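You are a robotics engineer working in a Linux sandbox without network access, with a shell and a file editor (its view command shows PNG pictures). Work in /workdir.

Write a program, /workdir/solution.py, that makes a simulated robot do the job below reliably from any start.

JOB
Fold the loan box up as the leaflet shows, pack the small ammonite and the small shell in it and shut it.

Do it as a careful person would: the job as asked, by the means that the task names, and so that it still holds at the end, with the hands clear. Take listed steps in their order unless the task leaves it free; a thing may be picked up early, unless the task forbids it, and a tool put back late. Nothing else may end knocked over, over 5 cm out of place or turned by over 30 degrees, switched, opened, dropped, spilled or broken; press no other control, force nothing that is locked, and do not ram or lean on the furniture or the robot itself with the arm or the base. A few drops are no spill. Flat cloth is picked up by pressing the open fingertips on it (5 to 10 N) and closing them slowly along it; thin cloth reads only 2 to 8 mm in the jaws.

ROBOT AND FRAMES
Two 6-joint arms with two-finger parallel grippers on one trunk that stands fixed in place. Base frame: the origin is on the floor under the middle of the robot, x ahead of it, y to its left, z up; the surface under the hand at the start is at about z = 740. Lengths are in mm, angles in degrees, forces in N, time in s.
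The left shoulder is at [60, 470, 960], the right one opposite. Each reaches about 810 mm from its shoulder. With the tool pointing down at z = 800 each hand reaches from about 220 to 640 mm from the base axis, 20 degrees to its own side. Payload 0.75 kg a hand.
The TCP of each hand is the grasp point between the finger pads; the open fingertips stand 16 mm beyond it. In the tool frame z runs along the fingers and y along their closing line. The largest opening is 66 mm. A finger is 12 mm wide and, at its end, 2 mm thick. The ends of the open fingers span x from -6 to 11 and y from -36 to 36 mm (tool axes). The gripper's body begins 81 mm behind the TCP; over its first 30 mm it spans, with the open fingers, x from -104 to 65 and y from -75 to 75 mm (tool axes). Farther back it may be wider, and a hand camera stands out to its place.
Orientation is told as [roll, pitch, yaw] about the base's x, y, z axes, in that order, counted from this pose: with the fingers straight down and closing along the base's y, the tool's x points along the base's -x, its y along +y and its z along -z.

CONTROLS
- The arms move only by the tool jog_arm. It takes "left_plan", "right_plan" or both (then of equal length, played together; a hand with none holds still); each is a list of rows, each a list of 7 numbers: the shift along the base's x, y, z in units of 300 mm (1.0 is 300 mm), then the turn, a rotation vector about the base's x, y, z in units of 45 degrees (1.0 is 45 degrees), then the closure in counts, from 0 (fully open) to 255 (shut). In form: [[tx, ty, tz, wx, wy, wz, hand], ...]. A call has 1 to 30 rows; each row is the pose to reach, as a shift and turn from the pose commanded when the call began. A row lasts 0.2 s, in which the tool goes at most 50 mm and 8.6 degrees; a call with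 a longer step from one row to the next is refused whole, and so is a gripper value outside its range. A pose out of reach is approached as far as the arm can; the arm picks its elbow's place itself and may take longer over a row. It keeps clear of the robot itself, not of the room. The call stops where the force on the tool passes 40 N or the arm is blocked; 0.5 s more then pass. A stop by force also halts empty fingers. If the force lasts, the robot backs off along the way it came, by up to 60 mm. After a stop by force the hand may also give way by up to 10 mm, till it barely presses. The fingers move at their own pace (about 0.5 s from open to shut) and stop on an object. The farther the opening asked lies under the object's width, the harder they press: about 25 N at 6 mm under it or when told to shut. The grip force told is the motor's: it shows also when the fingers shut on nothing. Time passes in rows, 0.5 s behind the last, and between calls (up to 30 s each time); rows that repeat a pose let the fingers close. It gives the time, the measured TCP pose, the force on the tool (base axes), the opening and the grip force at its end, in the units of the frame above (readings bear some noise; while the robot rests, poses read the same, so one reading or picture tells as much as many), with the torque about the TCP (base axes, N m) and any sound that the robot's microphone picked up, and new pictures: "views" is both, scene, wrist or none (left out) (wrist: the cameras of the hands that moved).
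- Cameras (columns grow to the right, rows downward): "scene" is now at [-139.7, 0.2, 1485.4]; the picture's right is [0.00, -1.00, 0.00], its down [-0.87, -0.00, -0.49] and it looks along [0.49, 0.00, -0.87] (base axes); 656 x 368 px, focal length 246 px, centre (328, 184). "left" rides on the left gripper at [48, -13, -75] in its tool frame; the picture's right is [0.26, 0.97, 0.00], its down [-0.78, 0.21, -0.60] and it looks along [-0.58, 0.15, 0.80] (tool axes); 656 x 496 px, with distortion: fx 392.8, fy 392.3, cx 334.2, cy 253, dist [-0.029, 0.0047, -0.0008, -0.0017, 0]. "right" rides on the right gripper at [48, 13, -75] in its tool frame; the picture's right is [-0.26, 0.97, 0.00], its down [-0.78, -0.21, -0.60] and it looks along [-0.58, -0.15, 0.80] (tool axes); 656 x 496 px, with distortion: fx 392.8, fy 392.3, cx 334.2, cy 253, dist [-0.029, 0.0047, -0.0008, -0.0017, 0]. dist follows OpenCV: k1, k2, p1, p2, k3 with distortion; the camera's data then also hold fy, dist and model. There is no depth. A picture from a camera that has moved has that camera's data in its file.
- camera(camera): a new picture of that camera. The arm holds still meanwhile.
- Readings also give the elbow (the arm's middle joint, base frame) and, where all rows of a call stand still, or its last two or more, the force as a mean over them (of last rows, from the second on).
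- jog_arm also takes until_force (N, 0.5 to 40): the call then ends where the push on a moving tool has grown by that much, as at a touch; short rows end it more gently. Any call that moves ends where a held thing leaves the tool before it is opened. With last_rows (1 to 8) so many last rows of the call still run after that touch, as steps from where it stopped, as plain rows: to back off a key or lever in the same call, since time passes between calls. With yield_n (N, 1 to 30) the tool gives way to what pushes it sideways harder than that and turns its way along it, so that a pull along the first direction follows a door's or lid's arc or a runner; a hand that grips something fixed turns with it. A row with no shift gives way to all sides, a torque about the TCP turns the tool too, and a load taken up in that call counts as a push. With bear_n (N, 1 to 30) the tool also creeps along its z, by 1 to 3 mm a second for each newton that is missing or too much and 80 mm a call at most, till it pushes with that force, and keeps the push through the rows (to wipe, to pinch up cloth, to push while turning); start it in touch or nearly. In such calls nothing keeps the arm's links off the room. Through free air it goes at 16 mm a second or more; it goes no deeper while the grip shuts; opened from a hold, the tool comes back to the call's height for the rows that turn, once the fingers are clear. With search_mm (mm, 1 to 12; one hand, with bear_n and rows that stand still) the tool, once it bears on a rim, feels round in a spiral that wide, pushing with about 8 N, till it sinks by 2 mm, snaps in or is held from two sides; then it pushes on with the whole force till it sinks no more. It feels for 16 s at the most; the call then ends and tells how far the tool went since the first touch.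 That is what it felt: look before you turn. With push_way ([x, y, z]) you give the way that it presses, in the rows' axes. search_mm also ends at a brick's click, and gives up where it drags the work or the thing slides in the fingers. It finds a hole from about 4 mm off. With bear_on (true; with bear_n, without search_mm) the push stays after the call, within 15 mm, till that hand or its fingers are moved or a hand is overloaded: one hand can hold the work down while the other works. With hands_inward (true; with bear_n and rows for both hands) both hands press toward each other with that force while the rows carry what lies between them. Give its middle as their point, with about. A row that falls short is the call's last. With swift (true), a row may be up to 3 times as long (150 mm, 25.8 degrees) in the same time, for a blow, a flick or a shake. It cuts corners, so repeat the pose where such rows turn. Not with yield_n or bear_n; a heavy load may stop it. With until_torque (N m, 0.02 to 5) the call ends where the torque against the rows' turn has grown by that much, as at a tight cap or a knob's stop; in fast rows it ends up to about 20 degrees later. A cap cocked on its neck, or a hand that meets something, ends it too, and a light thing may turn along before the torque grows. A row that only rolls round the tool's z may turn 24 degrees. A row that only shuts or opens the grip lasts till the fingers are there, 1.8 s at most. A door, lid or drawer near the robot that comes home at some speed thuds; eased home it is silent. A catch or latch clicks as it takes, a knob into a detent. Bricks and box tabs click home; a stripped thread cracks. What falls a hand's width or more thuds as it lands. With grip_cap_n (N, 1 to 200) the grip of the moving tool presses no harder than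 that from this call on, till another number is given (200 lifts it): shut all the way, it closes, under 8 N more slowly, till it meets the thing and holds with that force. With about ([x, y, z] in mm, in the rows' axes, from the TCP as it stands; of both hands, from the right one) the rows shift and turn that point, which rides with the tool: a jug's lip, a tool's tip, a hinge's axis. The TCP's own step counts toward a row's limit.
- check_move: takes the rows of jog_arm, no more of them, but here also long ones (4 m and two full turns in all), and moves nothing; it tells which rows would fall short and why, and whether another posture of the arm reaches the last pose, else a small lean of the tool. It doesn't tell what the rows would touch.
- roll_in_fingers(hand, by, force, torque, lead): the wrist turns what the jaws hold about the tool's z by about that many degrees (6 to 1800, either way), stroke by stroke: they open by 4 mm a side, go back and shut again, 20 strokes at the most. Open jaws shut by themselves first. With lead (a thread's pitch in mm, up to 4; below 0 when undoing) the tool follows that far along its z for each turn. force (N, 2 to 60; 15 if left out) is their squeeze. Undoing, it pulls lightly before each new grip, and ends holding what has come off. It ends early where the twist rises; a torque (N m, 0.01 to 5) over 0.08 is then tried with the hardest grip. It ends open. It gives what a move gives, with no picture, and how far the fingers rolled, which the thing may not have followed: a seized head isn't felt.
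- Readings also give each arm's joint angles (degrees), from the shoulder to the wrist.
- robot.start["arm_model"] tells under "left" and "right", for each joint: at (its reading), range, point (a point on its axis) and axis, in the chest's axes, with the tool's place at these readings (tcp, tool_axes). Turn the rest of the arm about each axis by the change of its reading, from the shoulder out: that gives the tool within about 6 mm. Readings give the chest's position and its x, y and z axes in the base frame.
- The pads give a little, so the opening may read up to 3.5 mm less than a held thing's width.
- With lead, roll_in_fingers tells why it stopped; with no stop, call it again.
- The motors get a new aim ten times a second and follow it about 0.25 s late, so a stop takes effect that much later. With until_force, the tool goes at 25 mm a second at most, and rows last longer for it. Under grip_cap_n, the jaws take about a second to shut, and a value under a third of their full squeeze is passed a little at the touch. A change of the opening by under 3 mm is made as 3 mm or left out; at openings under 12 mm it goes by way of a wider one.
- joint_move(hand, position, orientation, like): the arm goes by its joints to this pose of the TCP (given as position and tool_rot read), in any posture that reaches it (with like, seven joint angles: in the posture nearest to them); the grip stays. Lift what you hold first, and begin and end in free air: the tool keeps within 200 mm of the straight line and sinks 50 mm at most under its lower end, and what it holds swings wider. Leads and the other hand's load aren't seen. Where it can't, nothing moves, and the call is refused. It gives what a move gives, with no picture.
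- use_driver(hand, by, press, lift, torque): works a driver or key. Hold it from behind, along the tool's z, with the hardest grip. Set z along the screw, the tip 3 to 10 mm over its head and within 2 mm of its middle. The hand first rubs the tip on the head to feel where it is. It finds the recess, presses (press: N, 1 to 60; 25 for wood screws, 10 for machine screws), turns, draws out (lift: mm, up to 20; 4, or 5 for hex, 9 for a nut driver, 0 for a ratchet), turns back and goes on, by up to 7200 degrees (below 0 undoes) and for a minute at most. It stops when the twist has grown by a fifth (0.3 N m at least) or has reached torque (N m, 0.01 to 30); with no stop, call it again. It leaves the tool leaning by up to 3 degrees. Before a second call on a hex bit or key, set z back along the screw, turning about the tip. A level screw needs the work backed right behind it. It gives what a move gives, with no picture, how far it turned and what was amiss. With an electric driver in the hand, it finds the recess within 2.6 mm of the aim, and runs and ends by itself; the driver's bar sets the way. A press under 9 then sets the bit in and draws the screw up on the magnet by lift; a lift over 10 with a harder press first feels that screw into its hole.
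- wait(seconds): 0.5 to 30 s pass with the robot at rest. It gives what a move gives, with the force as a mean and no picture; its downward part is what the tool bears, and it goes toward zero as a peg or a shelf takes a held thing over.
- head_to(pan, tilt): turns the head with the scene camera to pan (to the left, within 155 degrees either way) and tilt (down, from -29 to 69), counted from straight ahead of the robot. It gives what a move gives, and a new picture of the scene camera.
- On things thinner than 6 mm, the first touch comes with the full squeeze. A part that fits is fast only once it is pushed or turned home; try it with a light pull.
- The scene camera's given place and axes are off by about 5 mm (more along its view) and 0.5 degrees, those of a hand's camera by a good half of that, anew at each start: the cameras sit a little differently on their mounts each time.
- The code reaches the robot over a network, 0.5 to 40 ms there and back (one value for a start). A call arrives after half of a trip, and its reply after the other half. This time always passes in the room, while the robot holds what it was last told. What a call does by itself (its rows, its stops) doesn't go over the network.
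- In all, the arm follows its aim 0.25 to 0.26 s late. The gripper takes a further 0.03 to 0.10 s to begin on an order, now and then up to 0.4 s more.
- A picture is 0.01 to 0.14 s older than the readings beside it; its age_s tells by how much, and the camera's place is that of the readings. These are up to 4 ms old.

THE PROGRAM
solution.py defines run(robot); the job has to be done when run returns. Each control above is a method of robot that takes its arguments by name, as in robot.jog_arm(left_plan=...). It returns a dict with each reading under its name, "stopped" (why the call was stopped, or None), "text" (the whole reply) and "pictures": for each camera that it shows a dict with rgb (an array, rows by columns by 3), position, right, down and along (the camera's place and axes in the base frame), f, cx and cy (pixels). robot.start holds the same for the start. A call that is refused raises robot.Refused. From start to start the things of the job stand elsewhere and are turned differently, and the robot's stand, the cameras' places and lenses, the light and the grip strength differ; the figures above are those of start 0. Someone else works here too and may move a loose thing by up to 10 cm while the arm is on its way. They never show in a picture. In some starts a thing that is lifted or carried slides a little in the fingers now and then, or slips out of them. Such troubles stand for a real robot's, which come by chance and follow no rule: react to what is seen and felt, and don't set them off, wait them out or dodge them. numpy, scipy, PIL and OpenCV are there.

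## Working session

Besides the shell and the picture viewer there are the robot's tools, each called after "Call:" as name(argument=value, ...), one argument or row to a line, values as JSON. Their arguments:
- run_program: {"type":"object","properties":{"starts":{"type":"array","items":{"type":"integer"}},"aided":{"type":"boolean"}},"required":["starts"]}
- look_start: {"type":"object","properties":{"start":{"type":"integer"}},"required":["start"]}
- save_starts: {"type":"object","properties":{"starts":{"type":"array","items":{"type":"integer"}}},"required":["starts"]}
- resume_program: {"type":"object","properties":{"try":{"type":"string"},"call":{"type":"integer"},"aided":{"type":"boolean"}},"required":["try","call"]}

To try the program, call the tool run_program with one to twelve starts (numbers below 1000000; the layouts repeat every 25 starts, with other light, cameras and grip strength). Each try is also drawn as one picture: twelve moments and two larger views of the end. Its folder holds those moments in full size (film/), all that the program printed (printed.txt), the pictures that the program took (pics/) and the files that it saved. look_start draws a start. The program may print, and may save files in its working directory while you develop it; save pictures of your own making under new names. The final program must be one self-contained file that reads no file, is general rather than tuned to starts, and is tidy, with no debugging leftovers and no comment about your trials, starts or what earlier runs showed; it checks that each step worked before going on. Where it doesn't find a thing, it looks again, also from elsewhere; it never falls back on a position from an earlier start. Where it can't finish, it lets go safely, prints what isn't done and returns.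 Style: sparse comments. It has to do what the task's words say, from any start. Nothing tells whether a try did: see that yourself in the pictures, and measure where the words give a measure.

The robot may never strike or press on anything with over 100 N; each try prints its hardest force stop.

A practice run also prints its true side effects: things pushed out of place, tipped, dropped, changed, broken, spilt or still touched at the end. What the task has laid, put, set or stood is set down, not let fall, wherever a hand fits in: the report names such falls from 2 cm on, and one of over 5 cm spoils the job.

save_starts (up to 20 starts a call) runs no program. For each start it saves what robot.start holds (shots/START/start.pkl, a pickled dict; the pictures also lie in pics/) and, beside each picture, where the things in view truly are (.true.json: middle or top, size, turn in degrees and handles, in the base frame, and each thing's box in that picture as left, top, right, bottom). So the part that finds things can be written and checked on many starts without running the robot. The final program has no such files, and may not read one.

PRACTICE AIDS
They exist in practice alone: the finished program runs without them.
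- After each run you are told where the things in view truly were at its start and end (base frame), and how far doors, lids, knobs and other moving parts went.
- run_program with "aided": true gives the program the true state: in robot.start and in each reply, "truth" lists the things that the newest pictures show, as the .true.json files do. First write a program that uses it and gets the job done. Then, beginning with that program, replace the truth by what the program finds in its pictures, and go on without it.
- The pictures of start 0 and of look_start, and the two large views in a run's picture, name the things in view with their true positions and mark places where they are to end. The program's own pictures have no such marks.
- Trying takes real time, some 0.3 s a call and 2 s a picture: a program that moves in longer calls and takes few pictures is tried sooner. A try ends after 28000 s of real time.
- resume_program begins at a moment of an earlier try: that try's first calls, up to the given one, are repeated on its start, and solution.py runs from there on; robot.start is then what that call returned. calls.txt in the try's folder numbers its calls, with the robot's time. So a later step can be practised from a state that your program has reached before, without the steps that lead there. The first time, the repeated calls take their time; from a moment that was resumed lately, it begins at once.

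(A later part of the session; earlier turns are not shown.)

```bash
cd /workdir && sed -n 305,336p src/g_job.py; cat dev/mk.sh; cat dev/fr.sh; cat dev/sm.py; ls dev; diff old/src_056/g_job.py src/g_job.py
```

```text
        return crease, posture(X, 0, crease.out)

    def bend_rim(self):
        """Pinches the front wall where its rim begins, and creases the rim."""
        world, rig, hand = self.world, self.rig, "left"
        crease, R = self.front_crease()
        start = world.angle("front"), world.angle("top") + world.angle("inner") / 2

        def at(wall, rim, force=0.0, gap=0.0, back=0.0):
            point = crease.at(WALL, wall) + crease.ray(wall + rim) * (2 + back)
            return pinching(crease.turned(R, wall + rim - 90), point, -force * crease.ray(wall + 70), gap)

        self.travel(hand, at(*start, gap=44, back=70))
        rig.move(hand, at(*start, gap=44), step=12)
        rig.settle(hand, 1.5)
        if rig.grip(hand, 0, 6) > 0.8:
            rig.push(hand, at(30, 45, 4), at(12, 85, 6), at(8, 102, 6), step=9)
            rig.robot.wait(seconds=5)
            rig.push(hand, at(22, 85, 3), at(35, 66))
        rig.grip(hand, 30, 3)
        rig.move(hand, rig.goal[hand].shifted(-rig.goal[hand].R[:, 2] * 75), step=20)

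    def roll_rim(self):
        """The outer finger stands the front wall up; the inner one rolls the rim over the ears, and both squeeze."""
        rig, hand, start = self.rig, "left", self.world.angle("front")
        crease, R = self.front_crease()

        def outer(wall, r, tilt, gap=OPEN, inward=0.0, down=0.0):
            point = crease.at(r, wall) - crease.ray(wall + 90) * CARD / 2
            return touching(crease.turned(R, -tilt), point, inward * crease.ray(wall + 90) - down * Z, gap, crease.out)

        self.travel(hand, outer(start - 12, 75, 45).shifted(Z * 15))
#!/bin/bash
# usage: mk.sh 'settings' [experiment file]
cd /workdir; cat src/*.py dev/harness.py > solution.py; echo "$1" >> solution.py; [ -n "$2" ] && cat dev/$2.py >> solution.py; python3 -m py_compile solution.py
#!/bin/bash
# short form of a front wall trace
sed 's/stopped in row . (left hand): the held thing left.*/LEFT/; s/ [NF][FB]E=[0-9]*\(~[0-9]*([0-9]*)\)\?//g; s/ [NF]S=[0-9]*//g; s/  */ /g; s/ r tip\[ \?-\?[0-9]\.[0-9]\? [45][0-9].*//; s/insist //; /</s/ \(top\|inner\|front\)=[0-9]*//g; s/ e\[[^]]*\]//g' /workdir/runs/$1/log.txt | cut -c1-170
# usage: sm.py 051 : how often each action ran, refused views and odd replies
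import sys,glob,re,collections
for d in sorted(glob.glob(f'/workdir/runs/{sys.argv[1]}_start*'),key=lambda d:int(d.split('start')[1])):
    try: L=open(d+'/log.txt').read().split('\n')
    except Exception: continue
    out=[];cur=[];prev=None
    for l in L:
        m=re.match(r'  (\d+) (\w+)',l)
        if l.startswith('=='): 
            c=collections.Counter(cur); out.append(l.split()[1]+':'+','.join(f'{k}{v if v>1 else ""}' for k,v in c.items())); cur=[]; prev=None
        elif l.startswith(' see'):
            if ' NO ' in l: cur.append('NO')
            prev=None
        elif l.startswith('   ['): cur.append('click' if 'click' in l else '['+l.split('] ')[1][:40]+']')
        elif l.startswith('  !'): cur.append('!')
        elif l.startswith('FAILED'): cur.append(l[:80])
        elif m and m[2] in ('pry','sweep','turn_ear','bend_rim','seat_tabs','pick','stow','swing_lid','lift_lid','nudge','drag','press_lid') and m[2]!=prev: cur.append(m[2]); prev=m[2]
    print(d.split('/')[-1],' '.join(out))
ba.py
bacams.pkl
base.py
cal1.pkl
cal8.pkl
calib.py
cat.py
collect.py
dbg.py
e60.py
e61.py
e62.py
e63.py
exp.py
exp_click.py
exp_lid0.py
exp_lid1.py
exp_lid2.py
exp_lid3.py
exp_roll.py
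exp_tuck.py
exp_wings.py
fake.py
fr.sh
geo.py
harness.py
hull.py
kin.py
lib.py
mk.sh
mosaic.py
ops.py
sm.py
st.py
stiff.py
sub.py
t.py
top.py
truepose.npy
vw.py
23,25d22
< FLAT_SPOTS = [(0, y) for y in (-150, -95, -30, 30, 95, 150, 210, 265)] + [
<     (x, y) for x in (-105, 105) for y in (-95, 0, 95)] + [(x, y) for x in (-55, 55) for y in (-145, 150, 220)]
< TRAY_SPOTS = [(0, 30), (0, 200)]
28,29c25,27
< SEATS = (-36, -6), (36, -6)
< SHELF = vec(380, 270, TABLE + FOSSIL_HEIGHT / 2)
---
> WALL_STANDING = {name: (89.5, 1) for name in HINGES if name in ("top", "inner") or "side" in name or "front" in name}
> SEATS = vec(-36, -6, 0), vec(36, -6, 0)
> SHELF = vec(410, 270, TABLE + FOSSIL_HEIGHT / 2)
45c43
<             yield View("scene", self.rig.robot.head_to(pan=pan, tilt=61), self.rig.reply)
---
>             yield self.rig.view("scene", self.rig.robot.head_to(pan=pan, tilt=61))
58c56
<         self.arrange(FAR_PLACE, TRAY_Y - 15, FLAT_SPOTS, 30)
---
>         self.arrange(FAR_PLACE, TRAY_Y - 15, BLANK_SPOTS, 30)
64a63,72
>     def mat_views(self):
>         """Pictures from the head, and then from the hands."""
>         yield from self.scene_views()
>         for hand, x, y in (("left", 380, 250), ("left", 300, 100), ("left", 500, 100), ("right", 450, -150)):
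>             R = posture(INWARD[hand], 0, X)
>             self.travel(hand, self.facing(hand, R, vec(x, y, TABLE), 380))
>             view = self.rig.view(hand)
>             self.park(hand)
>             yield view
> 
66c74
<         """Where the fossils on the mat lie, as the head sees them."""
---
>         """Where the fossils on the mat lie."""
68,70c76,78
<         for view in self.scene_views():
<             found = max(found, find_fossils(self.world, view)[:count], key=len)
<             if len(found) == count:
---
>         for view in self.mat_views():
>             found += [f for f in find_fossils(self.world, view) if all(np.linalg.norm(f - g) > 35 for g in found)]
>             if len(found) >= count:
72c80,83
<         return found
---
>         return found[:count]
> 
>     def in_the_way(self, fossil):
>         return fossil[0] < 610 and fossil[1] < SHELF[1] - (28 if self.margin(SHELF) > 25 else 58)
76,77c87,89
<         for _ in retries(8, "the fossils are in the way"):
<             fossils = self.fossils(2)
---
>         self.border = find_border(self.world, next(self.scene_views()))
>         for _ in retries(8, "the fossils are not out of the way"):
>             fossils = sorted(self.fossils(2), key=lambda fossil: (not self.in_the_way(fossil), fossil[1]))
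80,81c92
<             fossils.sort(key=lambda fossil: fossil[1])
<             if fossils[0][1] > SHELF[1] - 28:
---
>             if not self.in_the_way(fossils[0]):
106a118
>             self.park(OTHER[hand])
138c150
<         spots = [vec(x, y, fossil[2]) for x in range(290, 541, 10) for y in range(-100, 281, 10)]
---
>         spots = [vec(x, y, fossil[2]) for x in np.arange(290, max(541, fossil[0]), 10) for y in range(-100, 281, 5)]
141c153,154
<             if (np.linalg.norm(spot - other) > 95 and min(piece.distance(spot[None]) for piece in card) > 45
---
>             if (self.margin(spot) > 36 and np.linalg.norm(spot - other) > 95
>                     and min(piece.distance(spot[None]) for piece in card) > 45
221c234
<         self.arrange(NEAR_PLACE, TRAY_Y, TRAY_SPOTS, 20)
---
>         self.arrange(NEAR_PLACE, TRAY_Y)
252d264
<         self.arrange(FAR_PLACE + 5, TRAY_Y - 5, TRAY_SPOTS, 20)
254c266
<             self.let_go()
---
>             self.arrange(FAR_PLACE + 5, TRAY_Y - 5, front=-y)
269a282,285
>     def hold_tray(self):
>         self.hold("right", 0, 52, 22, 45, gap=12)
>         self.see("left", (0, -60))
> 
275,276c291
<                     self.hold("right", 0, 40, 22, 45)
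<                     self.see("left", (0, -60))
---
>                     self.hold_tray()
282,283c297
<             for name, angle, spread in (("front", 41, 18), ("top", 4, 3), ("inner", 16, 8)):
<                 world.assume_fold(name, angle, spread)
---
>             world.assume_folds({"front": (41, 18), "top": (4, 3), "inner": (16, 8)})
288c302,307
<     def bend_rim(self, crease, R):
---
>     def front_crease(self):
>         """Where along the front wall the left hand works, and its tool axes for fingers that straddle the wall."""
>         crease = Crease(self.world, "front", 45)
>         return crease, posture(X, 0, crease.out)
> 
>     def bend_rim(self):
290a310
>         crease, R = self.front_crease()
307c327
<     def roll_rim(self, crease, R):
---
>     def roll_rim(self):
309a330
>         crease, R = self.front_crease()
334,335c355,373
<     def seat_tabs(self):
<         """With the wall squeezed by the left hand, the right one presses its tabs into the floor."""
---
>     def roll_front(self):
>         world = self.world
>         if not self.holder:
>             self.hold_tray()
>         if world.angle("top") + world.angle("inner") < 55:
>             self.bend_rim()
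>             world.assume_folds({"front": (27, 10), "top": (50, 15), "inner": (14, 5)})
>             self.see("left", (0, -90), ["front"], ["top", "inner"])
>         self.roll_rim()
> 
>     def straddle_front(self):
>         crease, R = self.front_crease()
>         pose = pinching(R, crease.at(14, 90) - crease.out * 3.4, gap=26)
>         self.travel("left", pose.shifted(Z * 45))
>         self.rig.settle("left", 1.5)
>         self.rig.push("left", pose, pose.shifted(gap=14), step=10)
> 
>     def seat_tabs(self, clicks):
>         """With the wall between the fingers of the left hand, the right one presses its tabs into the floor."""
336a375,380
>         top = touching(posture(unit(X + Y), 20, Y - X) @ rot(-Z * rad(120)), self.on_box(62, -63.5, WALL + CARD))
> 
>         def press(force, gap, cap=16):
>             self.insist({"left": [rig.goal["left"].shifted(gap=gap)] * 4, "right": [top.shifted(push=-force * Z)]},
>                         grip_cap_n=cap)
> 
338d381
<         top = touching(posture(X, 20, Y) @ rot(-Z * np.pi / 2), self.on_box(62, -63.5, WALL + CARD))
341,344c384,390
<         for force in (6, 12, 18):
<             self.insist({"right": [top.shifted(push=-force * Z)] * 2})
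<         for gap in (12, 16, 30):
<             self.insist({"left": [rig.goal["left"].shifted(gap=gap)] * 3, "right": [rig.goal["right"]]}, grip_cap_n=200)
---
>         for _ in range(3):
>             for force, gap in ((6, None), (7, 0), (7, 0), (13, 0), (20, 0), (20, 12)):
>                 press(force, gap)
>             if rig.clicks > clicks:
>                 break
>         press(18, 16)
>         press(18, 30, 200)
349,351c395,397
<         world = self.world
<         for _ in retries(4, "the tabs of the front wall do not catch"):
<             clicks = self.rig.clicks
---
>         """The wall can also stand with its tabs beside their slots: only a click tells that they are in."""
>         world, clicks = self.world, self.rig.clicks
>         for _ in retries(5, "the tabs of the front wall do not catch"):
353,365c399,404
<                 if not self.holder:
<                     self.hold("right", 0, 40, 22, 45)
<                     self.see("left", (0, -60))
<                 crease = Crease(world, "front", 45)
<                 R = posture(X, 0, crease.out)
<                 if world.angle("top") + world.angle("inner") < 55:
<                     self.bend_rim(crease, R)
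<                     for name, angle, spread in (("front", 27, 10), ("top", 50, 15), ("inner", 14, 5)):
<                         world.assume_fold(name, angle, spread)
<                     self.see("left", (0, -90), ["front"], ["top", "inner"])
<                     crease = Crease(world, "front", 45)
<                 self.roll_rim(crease, R)
<                 self.seat_tabs()
---
>                 if world.angle("front") < 82:
>                     clicks = self.rig.clicks
>                     self.roll_front()
>                 else:
>                     self.straddle_front()
>                 self.seat_tabs(clicks)
367,374c406,413
<                 for name in HINGES:
<                     if name in ("front", "top", "inner") or name.endswith(("side", "front ear")):
<                         world.assume_fold(name, 90, 1)
<                 self.see("left")
<                 return
<             for name, angle, spread in (("front", 52, 20), ("top", 45, 15), ("inner", 50, 20)):
<                 world.assume_fold(name, angle, spread)
<             self.see("left", (0, -60), ["front"], ["top", "inner"])
---
>                 world.assume_folds({**WALL_STANDING, "front": (88, 12)})
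>             else:
>                 world.assume_folds({"front": (65, 20), "top": (55, 15), "inner": (70, 20)})
>             self.see("left", (0, -30), ["front"], ["top", "inner"], 76)
>             if world.angle("front") >= 82:
>                 world.assume_folds(WALL_STANDING)
>                 if self.rig.clicks > clicks:
>                     return
380c419
<         self.arrange(NEAR_PLACE, LID_Y, TRAY_SPOTS, 20)
---
>         self.arrange(NEAR_PLACE, LID_Y)
383c422
<         self.arrange(FAR_PLACE, LID_Y, TRAY_SPOTS, 20)
---
>         self.arrange(FAR_PLACE, LID_Y)
386,387c425,426
<     def stow(self, fossil, others, spot):
<         """Carries a fossil low to the front wall, lifts it over and sets it on the floor of the box."""
---
>     def stow(self, fossil, others, seat):
>         """Carries a fossil low to the nearest wall, lifts it over and sets it on the floor of the box."""
392,393c431,432
<         held, axes = self.rig.goal[hand], self.world.box()[1]
<         closing = held.R[:, 1] @ axes
---
>         held, (origin, axes) = self.rig.goal[hand], self.world.box()
>         closing, source = held.R[:, 1] @ axes, (fossil - origin) @ axes
394a434,435
>         out = -Y if source[1] < -HALF_Y - 30 else X * np.sign(source[0])
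>         wall = np.abs(out) @ (HALF_X, HALF_Y, 0) - out @ seat
396,397c437,438
<         def over(y, z):
<             middle = self.on_box(spot[0], y, z + FOSSIL_HEIGHT / 2)
---
>         def over(off, z):
>             middle = self.on_box(*seat + out * off + Z * (z + FOSSIL_HEIGHT / 2))
400c441
<         if not self.reaches(hand, over(spot[1], 0)):
---
>         if not self.reaches(hand, over(0, 0)):
402,403c443,445
<         self.rig.move(hand, held.shifted(Z * 25), over(-135, 25), over(-108, 60), over(-28, 60), over(spot[1], 35), step=20)
<         self.set_down(hand, over(spot[1], CARD / 2))
---
>         self.rig.move(hand, held.shifted(Z * 25), over(wall + 66, 25), over(wall + 39, 60), over(wall - 41, 60),
>                       over(0, 35), step=20)
>         self.set_down(hand, over(0, CARD / 2))
405c447
<     def nudge(self, fossil, spot):
---
>     def nudge(self, fossil, seat):
407,408c449,450
<         R, top = posture(-Y, 10, X, 1), Z * FOSSIL_HEIGHT / 2
<         a, b = (touching(R, point + top, gap=8) for point in (fossil, self.on_box(*spot, CARD + FOSSIL_HEIGHT / 2)))
---
>         R, top = posture(-Y, 10, X, 1), fossil[2] + FOSSIL_HEIGHT / 2
>         a, b = (touching(R, vec(*point[:2], top), gap=8) for point in (fossil, self.on_box(*seat)))
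421a464
>         self.arrange(FAR_PLACE, LID_Y, front=HALF_Y)
433,434c476,477
<                 spot = max(SEATS, key=lambda spot: min(np.linalg.norm(self.on_box(*spot) - point) for point in
<                                                        [*others, 2 * origin - loose[0]]))
---
>                 shunned = np.array([*others, 2 * origin - loose[0]])
>                 seat = max(SEATS, key=lambda seat: np.linalg.norm(self.on_box(*seat) - shunned, axis=1).min())
437c480
<                         self.nudge(loose[0], spot)
---
>                         self.nudge(loose[0], seat)
439c482
<                         self.stow(loose[0], others, spot)
---
>                         self.stow(loose[0], others, seat)
488,489c531
<         for name, angle, spread in (("back", 90, 1), ("lid", 68, 4), ("flap", world.angle("flap"), 6)):
<             world.assume_fold(name, angle, spread)
---
>         world.assume_folds({"back": (90, 1), "lid": (68, 4), "flap": (world.angle("flap"), 6)})
551,552c593
<             for name, angle, spread in (("back", 80, 20), ("lid", 80, 20), ("flap", 85, 2)):
<                 world.assume_fold(name, angle, spread)
---
>             world.assume_folds({"back": (80, 20), "lid": (80, 20), "flap": (85, 2)})
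```

```bash
cd /workdir && cat src/a_kin.py src/b_box.py src/c_vision.py src/e_space.py
```

```text
"""Folds the loan box, packs the two fossils and shuts it. Lengths in mm, forces in N."""
import re
from contextlib import contextmanager, suppress

import cv2
import numpy as np
from scipy.ndimage import map_coordinates
from scipy.spatial.transform import Rotation

TABLE = 740.0
HANDS = ("left", "right")
X, Y, Z = np.eye(3)
rad, deg = np.radians, np.degrees


class Trouble(Exception):
    """A step cannot be finished."""


def vec(*v):
    return np.array(v, float)


def unit(v):
    return v / np.linalg.norm(v, axis=-1, keepdims=True)


def rot(w):
    return cv2.Rodrigues(np.asarray(w, float))[0]


def rotvec(R):
    return Rotation.from_matrix(R).as_rotvec()


def angle_between(A, B):
    return np.arccos(np.clip(((A * B).sum() - 1) / 2, -1, 1))


def wrap(a):
    return (a + np.pi) % (2 * np.pi) - np.pi


# ---------------------------------------------------------------- kinematics

SIDE = {"left": -1, "right": 1}
UPPER_ARM, ELBOW_BEND, FOREARM, HAND = 305.94, np.arctan2(60, 300), 300.0, 199.7
WRIST_TO_TOOL = np.array([[0, 0, 1.0], [0, 1, 0], [-1, 0, 0]])
DOWN = np.diag([-1.0, 1, -1])


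def shoulder(hand):
    return vec(60, -470 * SIDE[hand], 960)


def chain(hand, q):
    """TCP, tool axes, and a point on and the direction of each joint's axis."""
    s, top = SIDE[hand], shoulder(hand)
    waist = rot(Z * s * q[0])
    elbow = top + waist @ rot(Y * (q[1] + ELBOW_BEND)) @ Z * UPPER_ARM
    fore = waist @ rot(Y * (q[1] + q[2] - np.pi / 2))
    wrist = elbow + fore[:, 0] * FOREARM
    rolled = fore @ rot(X * s * q[3])
    pitched = rolled @ rot(Y * q[4])
    R = pitched @ rot(X * s * q[5]) @ WRIST_TO_TOOL
    points = np.array([top, top, elbow, wrist, wrist, wrist])
    axes = np.array([s * Z, waist[:, 1], waist[:, 1], s * fore[:, 0], rolled[:, 1], s * pitched[:, 0]])
    return wrist + R[:, 2] * HAND, R, points, axes


def forward(hand, q):
    return chain(hand, q)[:2]


def inverse(hand, p, R):
    """Joint angles for a pose; beyond reach, those of the stretched arm."""
    s = SIDE[hand]
    d = p - R[:, 2] * HAND - shoulder(hand)
    azimuth, span = np.arctan2(d[1], d[0]), min(np.linalg.norm(d), UPPER_ARM + FOREARM - 0.1)
    lift = np.arccos((UPPER_ARM ** 2 + span ** 2 - FOREARM ** 2) / (2 * UPPER_ARM * span))
    bend = np.arccos((UPPER_ARM ** 2 + FOREARM ** 2 - span ** 2) / (2 * UPPER_ARM * FOREARM))
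    q1 = np.arctan2(np.hypot(d[0], d[1]), d[2]) - lift - ELBOW_BEND
    q2 = np.pi - bend + ELBOW_BEND
    M = (rot(Z * azimuth) @ rot(Y * (q1 + q2 - np.pi / 2))).T @ R @ WRIST_TO_TOOL.T
    return vec(s * azimuth, q1, q2, s * np.arctan2(M[1, 0], -M[2, 0]),
               np.arccos(np.clip(M[0, 0], -1, 1)), s * np.arctan2(M[0, 1], M[0, 2]))


def jacobian(hand, q):
    p, _, points, axes = chain(hand, q)
    return np.vstack([np.cross(axes, p - points).T, axes.T])


def weight_torques(hand, q):
    _, R, points, axes = chain(hand, q)
    links = ((0.8, points[1:3].mean(0), 2), (0.75, points[2:4].mean(0), 3), (0.9, points[3] + R @ vec(-15, 0, 90), 6))
    return sum((axes * np.cross(at - points, -9.81e-3 * kg * Z)).sum(1) * (np.arange(6) < n) for kg, at, n in links)


def read_pose(reply, hand):
    R = Rotation.from_euler("xyz", reply[hand + "_tool_rot"], degrees=True).as_matrix() @ DOWN
    return vec(*reply[hand + "_position"]), R


def tool_axes(pointing, closing):
    z = unit(vec(*pointing))
    y = unit(vec(*closing) - z * (z @ closing))
    return np.column_stack([np.cross(y, z), y, z])


# ---------------------------------------------------------------- the box
# Box frame: origin in the middle of the floor panel, x to its near side, y to its lid.

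CARD = 3.0
HALF_X, HALF_Y, WALL, LID = 81.5, 69.1, 49.1, 128.0
FRONT_TOP, INNER_TOP, INNER_END = -118.2, -124.9, -172.3
LID_ROOT, LID_END, FLAP_END = 118.1, 246.1, 287.9
EAR_ROOT, WING_ROOT, WING_END = 65.7, 77.1, 118.4


class Panel:
    """A part of the flat blank, made of convex pieces and hinged to its parent at `pivot`."""

    def __init__(self, parent, pivot, outward, *pieces):
        self.parent = parent
        self.pivot = vec(*pivot, 0)
        self.outward = vec(*outward, 0)
        self.axis = np.cross(self.outward, Z)
        self.solids = [np.array([(*p, z) for z in (-CARD / 2, CARD / 2) for p in piece]) for piece in pieces]
        self.bounds = self.solids[0].min(0), self.solids[0].max(0)
        self.span = ((self.solids[0] - self.pivot) @ self.outward).max()


def box_panels():
    def both(*half):
        return [*half, *((-x, y) for x, y in reversed(half))]

    tabs = [[(s * x, y) for x in (29, 61) for y in (INNER_END + 1, INNER_END - 3)] for s in (1, -1)]
    panels = {
        "floor": Panel(None, (0, 0), (0, 0), both((HALF_X, -HALF_Y), (HALF_X, HALF_Y))),
        "front": Panel("floor", (0, -HALF_Y), (0, -1), both((83.2, -HALF_Y), (83.2, FRONT_TOP))),
        "top": Panel("front", (0, FRONT_TOP), (0, -1), both((79.2, FRONT_TOP), (78.9, INNER_TOP))),
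        "inner": Panel("top", (0, INNER_TOP), (0, -1), both((78.9, INNER_TOP), (76.1, INNER_END)), *tabs),
        "back": Panel("floor", (0, HALF_Y), (0, 1), both((81.7, HALF_Y), (81.7, LID_ROOT))),
        "lid": Panel("back", (0, LID_ROOT), (0, 1), both((77.9, LID_ROOT), (77.9, LID_END))),
        "flap": Panel("lid", (0, LID_END), (0, 1), both((72.8, LID_END), (60.8, FLAP_END))),
    }
    side = [(HALF_X, -66.3), (130.9, -66.3), (130.9, 66.3), (HALF_X, 66.3)]
    wing = [(WING_ROOT, 124.9), (85.4, 126.6), (93.7, 132.2), (102.2, 141.6), (110.6, 154.7),
            (WING_END, 170.3), (WING_END, 224.6), (WING_ROOT, 240.7)]
    for s, name in ((1, "near"), (-1, "far")):
        panels[name + " side"] = Panel("floor", (s * HALF_X, 0), (s, 0), np.multiply(side, (s, 1)))
        for t, end, reach in ((-1, "front", 125.9), (1, "back", 122.7)):
            ear = [(85, EAR_ROOT), (85, reach), (119, reach), (129, reach - 20.2), (129, EAR_ROOT)]
            panels[f"{name} {end} ear"] = Panel(name + " side", (s * 106.7, t * EAR_ROOT), (0, t),
                                                np.multiply(ear, (s, t)))
        panels[name + " wing"] = Panel("lid", (s * WING_ROOT, 182.3), (s, 0), np.multiply(wing, (s, 1)))
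    return panels


PANELS = box_panels()
HINGES = [name for name in PANELS if name != "floor"]
SOLIDS = [(i, solid) for i, panel in enumerate(PANELS.values()) for solid in panel.solids]


def panel_frames(angles, origin, axes):
    """For each panel, (R, t) that takes a point of the flat blank to where it is."""
    frames = {"floor": (axes, origin)}
    for name, angle in zip(HINGES, angles):
        panel = PANELS[name]
        R, t = frames[panel.parent]
        fold = rot(panel.axis * angle)
        frames[name] = (R @ fold, t + R @ (panel.pivot - fold @ panel.pivot))
    return frames


def cast(points, eye):
    """Where the eye's rays through the points meet the table."""
    return eye + (points - eye) * (eye[2] - TABLE) / np.maximum(eye[2] - points[..., 2:], 20)


def shadows(frames, eye):
    """For each convex piece: its panel's number, and its outline as the eye sees it, on the blank and on the table."""
    frames, pieces = list(frames.values()), []
    for i, solid in SOLIDS:
        shadow = cast(solid @ frames[i][0].T + frames[i][1], eye)
        order = cv2.convexHull(shadow[:, :2].astype(np.float32), returnPoints=False)[:, 0]
        pieces.append((i, solid[order], shadow[order]))
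    return pieces


def outline(frames, eye):
    """Points where the eye sees the box against the table: their panel, place on the blank, and outward direction."""
    owner, spots, normals, fences = [], [], [], []
    for i, corners, shadow in shadows(frames, eye):
        outward = unit(np.cross(np.roll(shadow, -1, 0) - shadow, Z) + 1e-9)
        fences.append((outward, (outward * shadow).sum(1)))
        for a, b, normal in zip(corners, np.roll(corners, -1, 0), outward):
            count = int((np.linalg.norm(b - a) - 2) / 3)
            spots += [a + (b - a) * (k + 1) / (count + 1) for k in range(count)]
            owner += [i] * count
            normals += [normal] * count
    owner, spots, normals = map(np.array, (owner, spots, normals))
    beside = cast(place(frames, owner, spots), eye) + normals * vec(0.1, 3, 6)[:, None, None]
    free = np.all([((beside @ outward.T - offsets).max(2) > 0).all(0) for outward, offsets in fences], 0)
    return owner[free], spots[free], normals[free]


def place(frames, owner, spots):
    R, t = map(np.array, zip(*frames.values()))
    return np.einsum("nij,nj->ni", R[owner], spots) + t[owner]


# ---------------------------------------------------------------- seeing

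WORK_AREA = (255, -450), (520, 300)


class View:
    """One picture with the readings that belong to it; `grey` is the mat's colour as this camera last showed it."""

    def __init__(self, name, reply, readings, grey=0.0):
        data = reply["pictures"][name]
        self.name = name
        self.given = vec(*data["position"]), np.column_stack([data["right"], data["down"], data["along"]])
        self.focal = vec(data["f"], data.get("fy", data["f"]))
        self.centre = vec(data["cx"], data["cy"])
        self.dist = np.zeros(5) if data.get("dist") is None else vec(*data["dist"])
        self.q = inverse(name, *read_pose(readings, name)) if name in HANDS else None
        rgb = data["rgb"].astype(np.float32)
        smooth = cv2.GaussianBlur(rgb, (0, 0), 1.0)
        self.light = smooth.sum(2) + 30
        dark = (smooth.max(2) < 0.33 * np.percentile(smooth.max(2), 90)) & (smooth[..., 0] - smooth[..., 2] < 22)
        size = 9 if name in HANDS else 3
        self.robot = cv2.dilate(cv2.morphologyEx(dark.astype(np.uint8), cv2.MORPH_OPEN, np.ones((size, size))),
                                np.ones((size - 2, size - 2))) > 0
        # Warmth is how much redder than the grey mat a pixel is, whatever its brightness.
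        self.warmth = (smooth[..., 0] - smooth[..., 2]) / self.light
        table = Map(self, self.given, *WORK_AREA, 4.0)
        values = table.warmth[table.seen & (table.warmth > grey - 0.06)]
        self.grey = np.median(values[values < np.percentile(values, 2) + 0.055]) if len(values) > 150 else grey
        self.warmth -= self.grey
        self.tint = rgb[..., 0] - rgb[..., 2] - self.grey * (rgb.sum(2) + 30)

    def project(self, camera, points):
        local = (points - camera[0]) @ camera[1]
        depth = np.maximum(local[..., 2], 1e-3)
        x, y = np.clip(local[..., 0] / depth, -2, 2), np.clip(local[..., 1] / depth, -2, 2)
        k1, k2, p1, p2, k3 = self.dist
        r = x * x + y * y
        g = 1 + r * (k1 + r * (k2 + r * k3))
        bent = np.stack([x * g + 2 * p1 * x * y + p2 * (r + 2 * x * x),
                         y * g + 2 * p2 * x * y + p1 * (r + 2 * y * y)], -1)
        return np.where(local[..., 2:] > 10, bent * self.focal + self.centre, -1e4)

    def sample(self, image, at):
        return map_coordinates(np.where(self.robot, np.nan, image), [at[..., 1], at[..., 0]], order=1, cval=np.nan)


class Map:
    """A view laid flat on a level plane: rows run along x, columns along y."""

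    def __init__(self, view, camera, low, high, step, height=TABLE):
        self.low, self.step, self.eye = vec(*low), step, camera[0]
        x, y = np.meshgrid(np.arange(low[0], high[0], step), np.arange(low[1], high[1], step), indexing="ij")
        self.points = np.stack([x, y, np.full(x.shape, height)], -1)
        at = view.project(camera, self.points).astype(np.float32)
        self.light, self.warmth, clear = (cv2.remap(image, at[..., 0], at[..., 1], cv2.INTER_LINEAR) for image in
                                          (view.light, view.warmth, (~view.robot).astype(np.float32)))
        self.seen = clear > 0.99
        self.card = np.clip((self.warmth - 0.06) / 0.025, -1, 1) * self.seen

    def covered(self, frames):
        """The cells behind the box."""
        mask = np.zeros(self.seen.shape, np.uint8)
        for _, _, shadow in shadows(frames, self.eye):
            cells = (shadow[:, :2] - self.low)[:, ::-1] / self.step
            cv2.fillConvexPoly(mask, np.round(cells * 16).astype(np.int32), 1, shift=4)
        return mask

    def disc(self, radius):
        return cv2.getStructuringElement(cv2.MORPH_ELLIPSE, (int(radius / self.step) * 2 + 1,) * 2)

    def mean(self, image, kernel):
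        return cv2.filter2D(image.astype(np.float32), -1, kernel / kernel.sum(), borderType=cv2.BORDER_CONSTANT)

    def blobs(self, score, least, weights, radius):
        """The middles of the weights round the peaks of a score, the highest first."""
        while score.max() > least:
            middle = peak = self.points.reshape(-1, 3)[score.argmax()]
            for _ in range(4):
                near = weights * (np.linalg.norm(self.points - middle, axis=2) < radius)
                middle = np.tensordot(near, self.points, 2) / near.sum()
            score = score * (np.linalg.norm(self.points - middle, axis=2) > radius + 10)
            score = score * (np.linalg.norm(self.points - peak, axis=2) > 10)
            yield middle

    def match(self, frames, reach):
        """The shift, within reach, that best lays the box on the card seen, and a score that is 1 in full view."""
        shape = self.covered(frames)
        ring, core = cv2.dilate(shape, self.disc(24)) - shape, cv2.erode(shape, self.disc(24))
        pattern = (shape - 0.8 * core - ring).astype(np.float32)
        n = int(reach / self.step) + 1
        scores = cv2.matchTemplate(np.pad(self.card.astype(np.float32), n), pattern, cv2.TM_CCORR)
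        shifts = (np.moveaxis(np.indices(scores.shape), 0, -1) - n) * self.step
        scores = scores / np.abs(pattern).sum() - 0.02 * (shifts ** 2).sum(2) / reach ** 2
        return scores.max(), shifts.reshape(-1, 2)[scores.argmax()]


# The state: errors of each arm (joints, foot, camera mount), of the scene camera, the box's pose, its hinges,
# and a small error of the camera that is new for each picture.
SLOT = {"left": slice(0, 18), "right": slice(18, 36), "scene": slice(36, 42)}
BOX, FOLDS, SHAKE = slice(42, 48), slice(48, 48 + len(HINGES)), slice(48 + len(HINGES), 54 + len(HINGES))
PLANAR = BOX.start + np.array([0, 1, 5])
FOLD = {name: FOLDS.start + i for i, name in enumerate(HINGES)}
ARM_SPREAD = np.r_[rad([1.2, 0.5, 0.5, 3, 3, 2]), 7, 4, 2, rad([0.3, 0.3, 0.01]), 2, 2, 2.5, rad([0.4, 0.4, 0.8])]
SCENE_SPREAD = np.r_[4, 4, 8, rad([0.5, 0.5, 0.5])]
SHAKE_SPREAD = np.r_[0.25, 0.25, 0.25, rad([0.06, 0.06, 0.06])]


class World:
    """Keeps one estimate of where the arms, the cameras and the box truly are, and refines it with each picture."""

    def __init__(self, start):
        self.x = np.zeros(SHAKE.stop)
        self.x[BOX][:3] = 380, 0, TABLE + CARD / 2
        spread = np.r_[ARM_SPREAD, ARM_SPREAD, SCENE_SPREAD, 120, 120, 0.1, rad([0.03, 0.03, 60]),
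                       np.full(len(HINGES), 1e-3), SHAKE_SPREAD]
        self.P = np.diag(spread ** 2)
        self.mount = {}
        for hand in HANDS:
            (p, R), (eye, axes) = read_pose(start, hand), View(hand, start, start).given
            self.mount[hand] = (eye - p) @ R, rot(rotvec(R.T @ axes))

    def tool(self, hand, q, x=None):
        c = (self.x if x is None else x)[SLOT[hand]]
        p, R = forward(hand, q + c[:6])
        lean = rot(c[9:12])
        return shoulder(hand) + c[6:9] + lean @ (p - shoulder(hand)), lean @ R

    def joints(self, hand, p, R):
        c = self.x[SLOT[hand]]
        lean = rot(c[9:12])
        return inverse(hand, shoulder(hand) + (p - shoulder(hand) - c[6:9]) @ lean, lean.T @ R) - c[:6]

    def camera(self, view, x=None):
        x = self.x if x is None else x
        eye, axes = view.given
        if view.name in HANDS:
            p, R = self.tool(view.name, view.q, x)
            eye, axes = p + R @ self.mount[view.name][0], R @ self.mount[view.name][1]
        error = x[SLOT[view.name]][-6:] + x[SHAKE]
        return eye + axes @ error[:3], axes @ rot(error[3:])

    def box(self, x=None):
        b = (self.x if x is None else x)[BOX]
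        return b[:3].copy(), rot(vec(b[3], b[4], 0)) @ rot(Z * b[5])

    def frames(self, x=None):
        x = self.x if x is None else x
        return panel_frames(x[FOLDS], *self.box(x))

    def angle(self, name):
        return deg(self.x[FOLD[name]])

    def doubt(self, name):
        return deg(np.sqrt(self.P[FOLD[name], FOLD[name]]))

    def assume(self, index, value, spread):
        self.x[index] = value
        self.P[index, :] = self.P[:, index] = 0
        self.P[index, index] = spread ** 2

    def assume_box(self, spread, pose=None):
        """Forgets all about the box's place but that it is near this (x, y, yaw)."""
        for i, value, s in zip(PLANAR, self.x[PLANAR] if pose is None else pose, (spread, spread, spread / 150)):
            self.assume(i, value, s)

    def assume_fold(self, name, angle, spread):
        self.assume(FOLD[name], rad(angle), rad(spread))

    def assume_folds(self, folds):
        for name, (angle, spread) in folds.items():
            self.assume_fold(name, angle, spread)

    def surroundings(self, view, x, step):
        centre = x[BOX][:2] + self.box(x)[1][:2, 1] * 40
        return Map(view, self.camera(view, x), centre - 400, centre + 400, step)

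    def find_box(self, view, x, reach, turn):
        """The state with the box shifted and turned so that it best covers the card in the view, and its score."""
        flat, fits = self.surroundings(view, x, 4.0), []
        for by in np.linspace(-turn, turn, 2 * int(turn / rad(4)) + 3):
            turned = x + np.eye(len(x))[PLANAR[2]] * by
            score, shift = flat.match(self.frames(turned), reach)
            turned[PLANAR[:2]] += shift
            fits.append((score, turned))
        return max(fits, key=lambda fit: fit[0])

    def odds(self, flat, x, i, values):
        """How likely each value for one entry of the state is, by the card that the box then covers."""
        fits = [flat.card[flat.covered(self.frames(np.where(np.arange(len(x)) == i, value, x))) > 0].sum() for value in values]
        logs = np.array(fits) / 10 - 0.5 * (values - self.x[i]) ** 2 / self.P[i, i]
        return np.exp(logs - logs.max()) / np.exp(logs - logs.max()).sum()

    def choices(self, i, about, narrowing=1.0):
        spread = np.sqrt(self.P[i, i])
        values = about + spread * narrowing * np.linspace(-3, 3, 41 if i >= FOLDS.start and spread > rad(12) else 13)
        return np.unique(np.clip(values, rad(-10), rad(135))) if i >= FOLDS.start else values

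    def find_folds(self, view, x, loose):
        """Tries the loose values in turn for those with which the box best covers the card in the view."""
        flat, x = self.surroundings(view, x, 2.0), x.copy()
        for narrowing in (1, 0.3, 0.15):
            for i in loose:
                values = self.choices(i, x[i], narrowing)
                x[i] = values[self.odds(flat, x, i, values).argmax()]
        return x

    def unclear_folds(self, view, x, loose):
        """The hinges for which the view allows quite other angles too, each with its mean and spread."""
        flat = self.surroundings(view, x, 2.0)
        for i in loose:
            values = self.choices(i, self.x[i])
            odds = self.odds(flat, x, i, values)
            spread = np.sqrt(odds @ (values - x[i]) ** 2)
            if spread > rad(6):
                yield i, odds @ values, max(rad(4), np.sqrt(odds @ (values - odds @ values) ** 2))

    def edges(self, view, x, image, least, reach):
        """Looks across the box's outline for the step from card to mat."""
        camera, frames = self.camera(view, x), self.frames(x)
        owner, spots, normals = outline(frames, camera[0])
        shadow = cast(place(frames, owner, spots), camera[0])
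        at, along, out = (view.project(camera, shadow + d) for d in (0, np.cross(Z, normals), normals))
        across = unit((along - at)[:, ::-1] * (1, -1) + 1e-9)
        across *= np.sign(((out - at) * across).sum(1))[:, None]
        steps = np.arange(-reach - 1.5, reach + 1.51, 0.5)
        profile = view.sample(image, at[:, None] + across[:, None] * steps[:, None])
        in_view = np.isfinite(profile[:, np.abs(steps) < 2]).all(1)
        drop = np.nan_to_num(profile[:, :-6] - profile[:, 6:]) * (1 - 0.3 * np.abs(steps[3:-3]) / reach)
        k, n = np.clip(drop.argmax(1), 1, drop.shape[1] - 2), np.arange(len(at))
        a, b, c = drop[n, k - 1], drop[n, k], drop[n, k + 1]
        offset = steps[k + 3] + 0.5 * np.clip(0.5 * (a - c) / np.minimum(a - 2 * b + c, -1e-6), -1, 1)
        found = b > least
        return owner[found], spots[found], (at + across * offset[:, None])[found], across[found], in_view.sum()

    def solve(self, view, x, owner, spots, at, across, scale):
        """Robust Gauss-Newton steps on the distances of the model's points from the lines seen."""
        def misfit(x):
            return ((view.project(self.camera(view, x), place(self.frames(x), owner, spots)) - at) * across).sum(1)

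        prior = np.linalg.inv(self.P)
        loose = [i for i in FOLD.values() if self.P[i, i] > 2e-6]
        step = np.minimum(np.sqrt(np.diag(self.P)) * 1e-2, 1e-4)
        r, J = misfit(x), np.zeros((len(at), len(x)))
        for i in np.r_[SLOT[view.name], BOX, loose, SHAKE].astype(int):
            J[:, i] = (misfit(x + np.eye(len(x))[i] * step[i]) - r) / step[i]
        change = np.zeros(len(x))
        for _ in range(6):
            weight = 1 / (1 + ((r + J @ change) / scale) ** 2) / (2 * scale) ** 2
            information = prior + J.T @ (J * weight[:, None])
            change = -np.linalg.solve(information, J.T @ (weight * r) + prior @ (x - self.x))
        return x + change, information, r + J @ change

    def explain(self, view, seen):
        """The likeliest state in which the view shows the box's floor plane as it does in the state `seen`."""
        grid = np.array([(a, b, 0) for a in range(-150, 151, 75) for b in range(-200, 301, 100)], float)
        at = view.project(self.camera(view, seen), place(self.frames(seen), np.zeros(len(grid), int), grid))
        shown = (np.abs(at - view.centre) < view.centre * 1.3).all(1)
        spots, at, x = np.repeat(grid[shown], 2, 0), np.repeat(at[shown], 2, 0), seen
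        for _ in range(2):
            x = self.solve(view, x, np.zeros(len(at), int), spots, at, np.tile(np.eye(2), (len(at) // 2, 1)), 4.0)[0]
        return x

    def update(self, view, reach=0):
        """Takes a picture into the estimate if the box's outline, sought within reach, fits; tells whether it did."""
        x = self.x
        if reach:
            x = self.find_box(view, x, reach, min(reach / 150, rad(40)))[1]
            x = self.explain(view, self.find_box(view, x, 15, rad(3))[1])
        loose = [FOLD[name] for name in HINGES if self.doubt(name) > 3]
        if loose:
            x = self.find_folds(view, x, [*loose, *PLANAR])
        size = 1.0 if view.name in HANDS else 0.4
        warm, tint = (np.clip(view.warmth, 0, 0.11), 0.035), (view.tint, 10)
        for image, reach, scale in ((warm, 24, 5), (warm, 12, 2.5), (warm, 6, 1), (tint, 3, 0.6), (tint, 3, 0.5)):
            *found, expected = self.edges(view, x, *image, max(2, round(reach * size)))
            if len(found[0]) < 25:
                return False
            x, information, r = self.solve(view, x, *found, max(scale * size, 0.5))
        surprise = (x - self.x) @ np.linalg.solve(self.P, x - self.x)
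        self.quality = (np.abs(r) < 1.2).sum(), expected, surprise
        if (np.abs(r) < 1.2).sum() < max(40, 0.6 * expected) or surprise > 100:
            return False
        unclear = list(self.unclear_folds(view, x, loose))
        self.x, self.P = x, np.linalg.inv(information)
        for entry in (*unclear, *zip(range(SHAKE.start, SHAKE.stop), np.zeros(6), SHAKE_SPREAD)):
            self.assume(*entry)
        return True


FOSSIL_HEIGHT = 23.0


def find_border(world, view):
    """Points beyond the mat on which the box lies."""
    flat = Map(view, world.camera(view), (245, -600), (800, 600), 4.0)
    box = flat.covered(world.frames())
    plain = cv2.morphologyEx((flat.seen & (np.abs(flat.warmth) < 0.04)).astype(np.uint8), cv2.MORPH_OPEN, flat.disc(16))
    labels = cv2.connectedComponents(plain | cv2.dilate(box, flat.disc(12)))[1]
    mat = plain * (labels == labels[box > 0].max()) | cv2.erode(box, flat.disc(16))
    hull = cv2.convexHull(cv2.findNonZero(mat))
    return flat.points[cv2.fillConvexPoly(np.zeros_like(box), hull, 1) == 0]


def find_fossils(world, view):
    """The middles of the small warm discs that lie free on the mat, the clearest first."""
    flat = Map(view, world.camera(view), (170, -500), (760, 500), 2.0)
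    known = flat.seen & (cv2.dilate(flat.covered(world.frames()), flat.disc(5)) == 0)
    warm = np.clip((flat.warmth - 0.03) / 0.03, 0, 1) * known
    mat = known & (np.abs(flat.warmth) < 0.03)
    if mat.sum() < 500:
        return []
    ring = flat.disc(48) - np.pad(flat.disc(36), 6)
    dim = flat.light < 1.35 * np.median(flat.light[mat])
    around = flat.mean(known, ring)
    score = flat.mean(warm, flat.disc(20)) - flat.mean(known & ~(mat & dim), ring) / np.maximum(around, 0.01)
    return [middle + (flat.eye - middle) * FOSSIL_HEIGHT / 2 / (flat.eye[2] - TABLE)
            for middle in flat.blobs(score * (around > 0.5), 0.65, warm, 36)]


def find_packed(world, view):
    """The middles of the fossils in the box, whose relief stands out from its plain floor."""
    origin, axes = world.box()
    flat = Map(view, world.camera(view), origin[:2] - 100, origin[:2] + 100, 1.0, TABLE + FOSSIL_HEIGHT)
    floor = flat.seen & (np.abs((flat.points - origin) @ axes - 2 * Y)[..., :2] < (64, 50)).all(2)
    contrast = np.abs(flat.warmth - cv2.GaussianBlur(flat.warmth, (0, 0), 4))
    relief = floor & (contrast > max(0.006, 10 * np.percentile(contrast[floor], 20))) if floor.any() else floor
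    return [middle - Z * (FOSSIL_HEIGHT / 2 - CARD) for middle in flat.blobs(flat.mean(relief, flat.disc(23)), 0.22, relief, 29)]
# ---------------------------------------------------------------- keeping clear

class Blocks:
    """Boxes, given by opposite corners in one frame."""

    def __init__(self, corners, origin=np.zeros(3), axes=np.eye(3)):
        corners = np.array(corners, float).reshape(-1, 2, 3)
        self.middle, self.half = corners.mean(1), np.abs(corners[:, 1] - corners[:, 0]) / 2
        self.origin, self.axes = origin, axes

    def distance(self, points):
        beyond = np.abs(((points - self.origin) @ self.axes)[:, None] - self.middle) - self.half
        return (np.linalg.norm(np.maximum(beyond, 0), axis=2) + np.minimum(beyond.max(2), 0)).min()


BODY = [((-36, -78, -102), (28, 78, -71)), ((-112, -25, -135), (0, 25, -96)),
        ((28, -26, -100), (65, 26, -67)), ((-27, -27, -215), (27, 27, -100))]
FINGER = [((-3, 0, 2), (10, 6, 16)), ((-9, 0, -15), (14, 13, 2)), ((-18, 0, -32), (20, 20, -15)),
          ((-27, 0, -71), (27, 27, -32))]


def edge_points(corners, spacing=16):
    points = []
    for low, high in corners:
        lines = [np.linspace(a, b, int((b - a) / spacing) + 2) for a, b in zip(low, high)]
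        grid = np.stack(np.meshgrid(*lines), -1).reshape(-1, 3)
        points.append(grid[((grid == low) | (grid == high)).sum(1) >= 2])
    return np.vstack(points)


BODY_POINTS, FINGER_POINTS = edge_points(BODY), edge_points(FINGER)


def hand_points(pose):
    finger = FINGER_POINTS + Y * pose.gap / 2
    return pose.p + np.vstack([BODY_POINTS, finger, finger * (1, -1, 1)]) @ pose.R.T


def hand_blocks(pose):
    finger = np.array(FINGER) + Y * pose.gap / 2
    return Blocks([*BODY, *finger, *finger * (1, -1, 1)], pose.p, pose.R)


def hands_apart(a, b):
    return min(hand_blocks(a).distance(hand_points(b)), hand_blocks(b).distance(hand_points(a)))


PLATFORM = Blocks([((-300, -560, 0), (190, 560, 833))])


def room_for(pose):
    """How far a hand stays from the robot's platform and from the leaflet that leans back behind the work."""
    points = hand_points(pose)
    return min(PLATFORM.distance(points), (530 + 0.7 * (points[:, 2] - TABLE) - points[:, 0]).min())
```

```bash
cd /workdir && cat dev/e63.py; cat dev/harness.py; ls runs | tail -12
```

```text
def experiment(J):
    rig=J.rig; w=J.world
    def sync(tag):
        for h in HANDS: note('     sync',tag,h[0],rig.servo[h].likely_aim(rig.reply)[0]-rig.servo[h].aim[0],round(deg(angle_between(rig.servo[h].likely_aim(rig.reply)[1],rig.servo[h].aim[1])),1))
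    sync('start')
    J.roll_front(); sync('rolled'); save('rolled',6)
    crease,R=J.front_crease()
    def grip(gap,z,tilt=0,down=2,n=4,cap=16):
        J.insist({"left":[touching(crease.turned(R,-tilt),crease.at(z,89)+crease.out*CARD/2,-down*Z,gap,crease.out)]*n},grip_cap_n=cap)
    note('wiggle only')
    for t in (0,4,8,4,0): grip(9,8,t)


# ======== development harness
import pickle, time, traceback
np.set_printoptions(precision=1,suppress=True,linewidth=200)
TN={'front':'front wall','top':'wall top','inner':'inner wall','back':'back wall','flap':'lid flap','far wing':'left lid wing','near wing':'right lid wing'}
TN={n:'loan box '+TN.get(n,n.replace('near','right').replace('far','left')) for n in HINGES}
SHORT={n:(''.join(w[0] for w in n.split()).upper() if ' ' in n else n) for n in HINGES}
LOG=[]; BRIEF=[]
def note(*a): LOG.append(' '.join(map(str,a))); open('log.txt','a').write(LOG[-1]+'\n')
def brief(*a): note(*a); BRIEF.append(LOG[-1])
class Spy:
    def __init__(s,robot): s.r=robot; s.start=robot.start; s.Refused=robot.Refused; s.n=0; s.truth={}; s.old={}; s.see(robot.start); s.t=0; s.pics=0
    def see(s,r):
        for t in r.get('truth') or []: s.truth[t['name']]=t
    def __getattr__(s,name):
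        def f(**kw):
            r=getattr(s.r,name)(**kw); s.n+=1; s.see(r); s.t=r.get('time',s.t); s.pics+=bool(r.get('pictures'))
            odd=[l for l in r['text'].split('\n') if l and l!='taken' and not l.startswith(('left_','right_','time','chest','head','left joints','right joints','stops so far'))]
            if odd: brief(f'   [{s.n}]',' | '.join(odd)[:150])
            if name!='camera':
                fr=[x.name for x in traceback.extract_stack() if x.name not in ('play','send','move','push','f','run','grip','settle','checked','<lambda>')][-2:]
                extra=''
                for h in HANDS:
                    if h+'_plan' in kw and not TRACE.isdisjoint(fr):
                        p=JOB.rig.pose(h); p=Pose(*JOB.world.tool(h,inverse(h,*read_pose(r,h)))); o,B=JOB.world.box(); g=JOB.rig.goal[h]
                        extra+=f" {h[0]} tip{(p.p+p.R@vec(3.5,0,TIP_Z)-o)@B} e{(p.p-g.p)@B} F{vec(*r[h+'_contact_force'])@B} g{r[h+'_finger_gap']}"
                n=s.news()
                if FINE and all(TN[k] in s.truth for k in ('front','top','inner')):
                    a=[s.truth[TN[k]]['now'] for k in ('front','top','inner')]; c=rad(np.cumsum(a)); L=vec(49.1,6.7,50.4)
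                    if sum(a)>235: n+=f" <{a[0]:.1f} {a[1]:.1f} {a[2]:.1f} tab {-L@np.cos(c):.1f},{L@np.sin(c):.1f} G{r.get('left_gripper_force')}>"
                if n or extra: note(f'  {s.n}',fr[-1],n,extra)
            return r
        return f
    def now(s):
        d={SHORT[n]:round(s.truth[TN[n]]['now']) for n in HINGES if TN[n] in s.truth}
        t=s.truth.get('loan box')
        if t: d['box']=(int(t['centre'][0]),int(t['centre'][1]),int(t['yaw'])); d['tilt']=t['tilt']
        for k in ('ammonite','shell'):
            if 'small '+k in s.truth: d[k]=tuple(map(int,s.truth['small '+k]['centre']))
        return d
    def news(s):
        now=s.now(); ch={k:v for k,v in now.items() if np.abs(np.subtract(v,s.old.get(k,0))).max()>1.5}; s.old.update(ch)
        return ' '.join(f'{k}={v}'.replace(' ','') for k,v in ch.items())
def freeze(o):
    if type(o).__name__ in ('World','Servo','Pose','Rig','Job'): return ('@',type(o).__name__,{k:freeze(v) for k,v in o.__dict__.items() if k!='robot'})
    if isinstance(o,dict): return {k:freeze(v) for k,v in o.items()}
    if isinstance(o,(list,tuple)): return type(o)(map(freeze,o))
    return o
def thaw(o):
    if isinstance(o,tuple) and len(o)==3 and isinstance(o[0],str) and o[0]=='@':
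        c=globals()[o[1]]; n=c.__new__(c); n.__dict__.update({k:thaw(v) for k,v in o[2].items()}); return n
    if isinstance(o,dict): return {k:thaw(v) for k,v in o.items()}
    if isinstance(o,(list,tuple)): return type(o)(map(thaw,o))
    return o
_update=World.update; _view=View.__init__
def _v(s,name,reply,readings,grey=0.0):
    _view(s,name,reply,readings,grey); s.raw=(name,{'pictures':{name:reply['pictures'][name]}},{k:v for k,v in readings.items() if k.endswith(('position','tool_rot'))},grey)
View.__init__=_v
def _u(w,view,reach=0):
    before=freeze(w); before=pickle.loads(pickle.dumps(before)); w.quality=(0,0,0); ok=_update(w,view,reach); spy=JOB.rig.robot; t=spy.now(); text=''
    bad=not ok
    if ok and 'box' in t:
        text=f"box{w.x[PLANAR][:2]-t['box'][:2]} {deg(wrap(w.x[PLANAR][2]-rad(t['box'][2]))):.1f}"
    for n in HINGES:
        if ok and (abs(w.angle(n)-t.get(SHORT[n],w.angle(n)))>3 or w.doubt(n)>3 or before[2]['P'][FOLD[n],FOLD[n]]>rad(3)**2): text+=f" {SHORT[n]}={w.angle(n):.0f}~{w.doubt(n):.0f}({t.get(SHORT[n])})"
    note(f' see{spy.n}',view.name[0],reach,'ok' if ok else 'NO',*np.round(w.quality).astype(int),text)
    if KEEP or bad: pickle.dump((view.raw,before,reach,t),open(f'view{spy.n}_{reach}.pkl','wb'))
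    return ok
World.update=_u
_play=Rig.play
def checked(s,paths,*a,**k):
    for h,path in paths.items():
        o=s.goal[OTHER[h]]; qs=[s.world.joints(h,p.p,p.R) for p in path]; qs=np.array([q+jacobian(h,q)[:3].T@p.push/1000/STIFFNESS for q,p in zip(qs,path)])
        apart=min(hands_apart(p,o) for p in path[::2]) if len(paths)==1 else 99; plat=min(PLATFORM.distance(hand_points(p)) for p in path[::2])
        over=deg(np.maximum(JOINT_LOW-JOINT_PLAY-qs,qs-JOINT_HIGH-JOINT_PLAY).max(0))
        pts=np.vstack([edge_points([PANELS[n].bounds],8)@R.T+t for n,(R,t) in s.world.frames().items()]); card=min(Blocks(BODY,p.p,p.R).distance(pts) for p in path[::2]+path[-1:])
        if apart<0 or plat<2 or over.max()>0 or (card<2 and len(paths)==1): brief(f'  !{s.robot.n+1}',[x.name for x in traceback.extract_stack()][-4:-1],h,f'apart {apart:.0f} platform {plat:.0f} card {card:.0f}',*[f'q{i+1}+{v:.1f}' for i,v in enumerate(over) if v>0])
    return _play(s,paths,*a,**k)
Rig.play=checked
def save(name,i): pickle.dump((freeze(JOB),i,JOB.rig.robot.n,JOB.rig.robot.truth),open(f'{name}.pkl','wb')); brief('==',name,'call',JOB.rig.robot.n,f't={JOB.rig.robot.t:.0f}',*[f'{k}={v}'.replace(' ','') for k,v in JOB.rig.robot.now().items() if v and len(BRIEF)>=0 and SHOW])
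def run(robot):
    global JOB
    spy=Spy(robot); first=0
    if FROM:
        import glob
        options=[pickle.load(open(f,'rb')) for f in glob.glob('/workdir/runs/'+FROM+'.pkl')]
        state,first,spy.n,spy.truth=min(options,key=lambda o: np.abs(np.subtract(o[0][2]['rig'][2]['reply']['left_position'],robot.start['left_position'])).sum()+abs(o[0][2]['rig'][2]['reply']['time']-robot.start['time']))
        spy.see(robot.start); JOB=thaw(state); JOB.rig.robot=spy; JOB.rig.world=JOB.world; spy.news(); JOB.rig.__dict__.setdefault('greys',{c:[] for c in SLOT})
        if abs(JOB.rig.reply['time']-robot.start['time'])>3:
            JOB.rig.reply=robot.start; JOB.holder=None
            for h,sv in JOB.rig.servo.items(): sv.q=inverse(h,*read_pose(robot.start,h)); sv.way*=0; sv.reset(sv.likely_aim(robot.start)); JOB.rig.goal[h]=JOB.rig.pose(h)
    else: JOB=Job(spy)
    try:
        if 'experiment' in globals(): experiment(JOB)
        else:
            for i,(name,step) in enumerate(JOB.steps()):
                if first<=i<=UNTIL: step(); save(f's{i+1}',i+1)
            if UNTIL>20: JOB.park(*HANDS)
    except Exception as e:
        brief('FAILED',traceback.format_exc()[-500:] if not isinstance(e,Trouble) else repr(e)); 
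        try: save('end',first)
        except Exception: pass
    print('\n'.join(BRIEF[-TAIL:]))
FINE=False; FROM=None; UNTIL=99; TRACE=set(); KEEP=False; SHOW=False; TAIL=12
054_start14
055_start14
056_start9
057_start14
057_start15
057_start16
057_start17
057_start18
057_start19
057_start3
057_start9
058_start17
```

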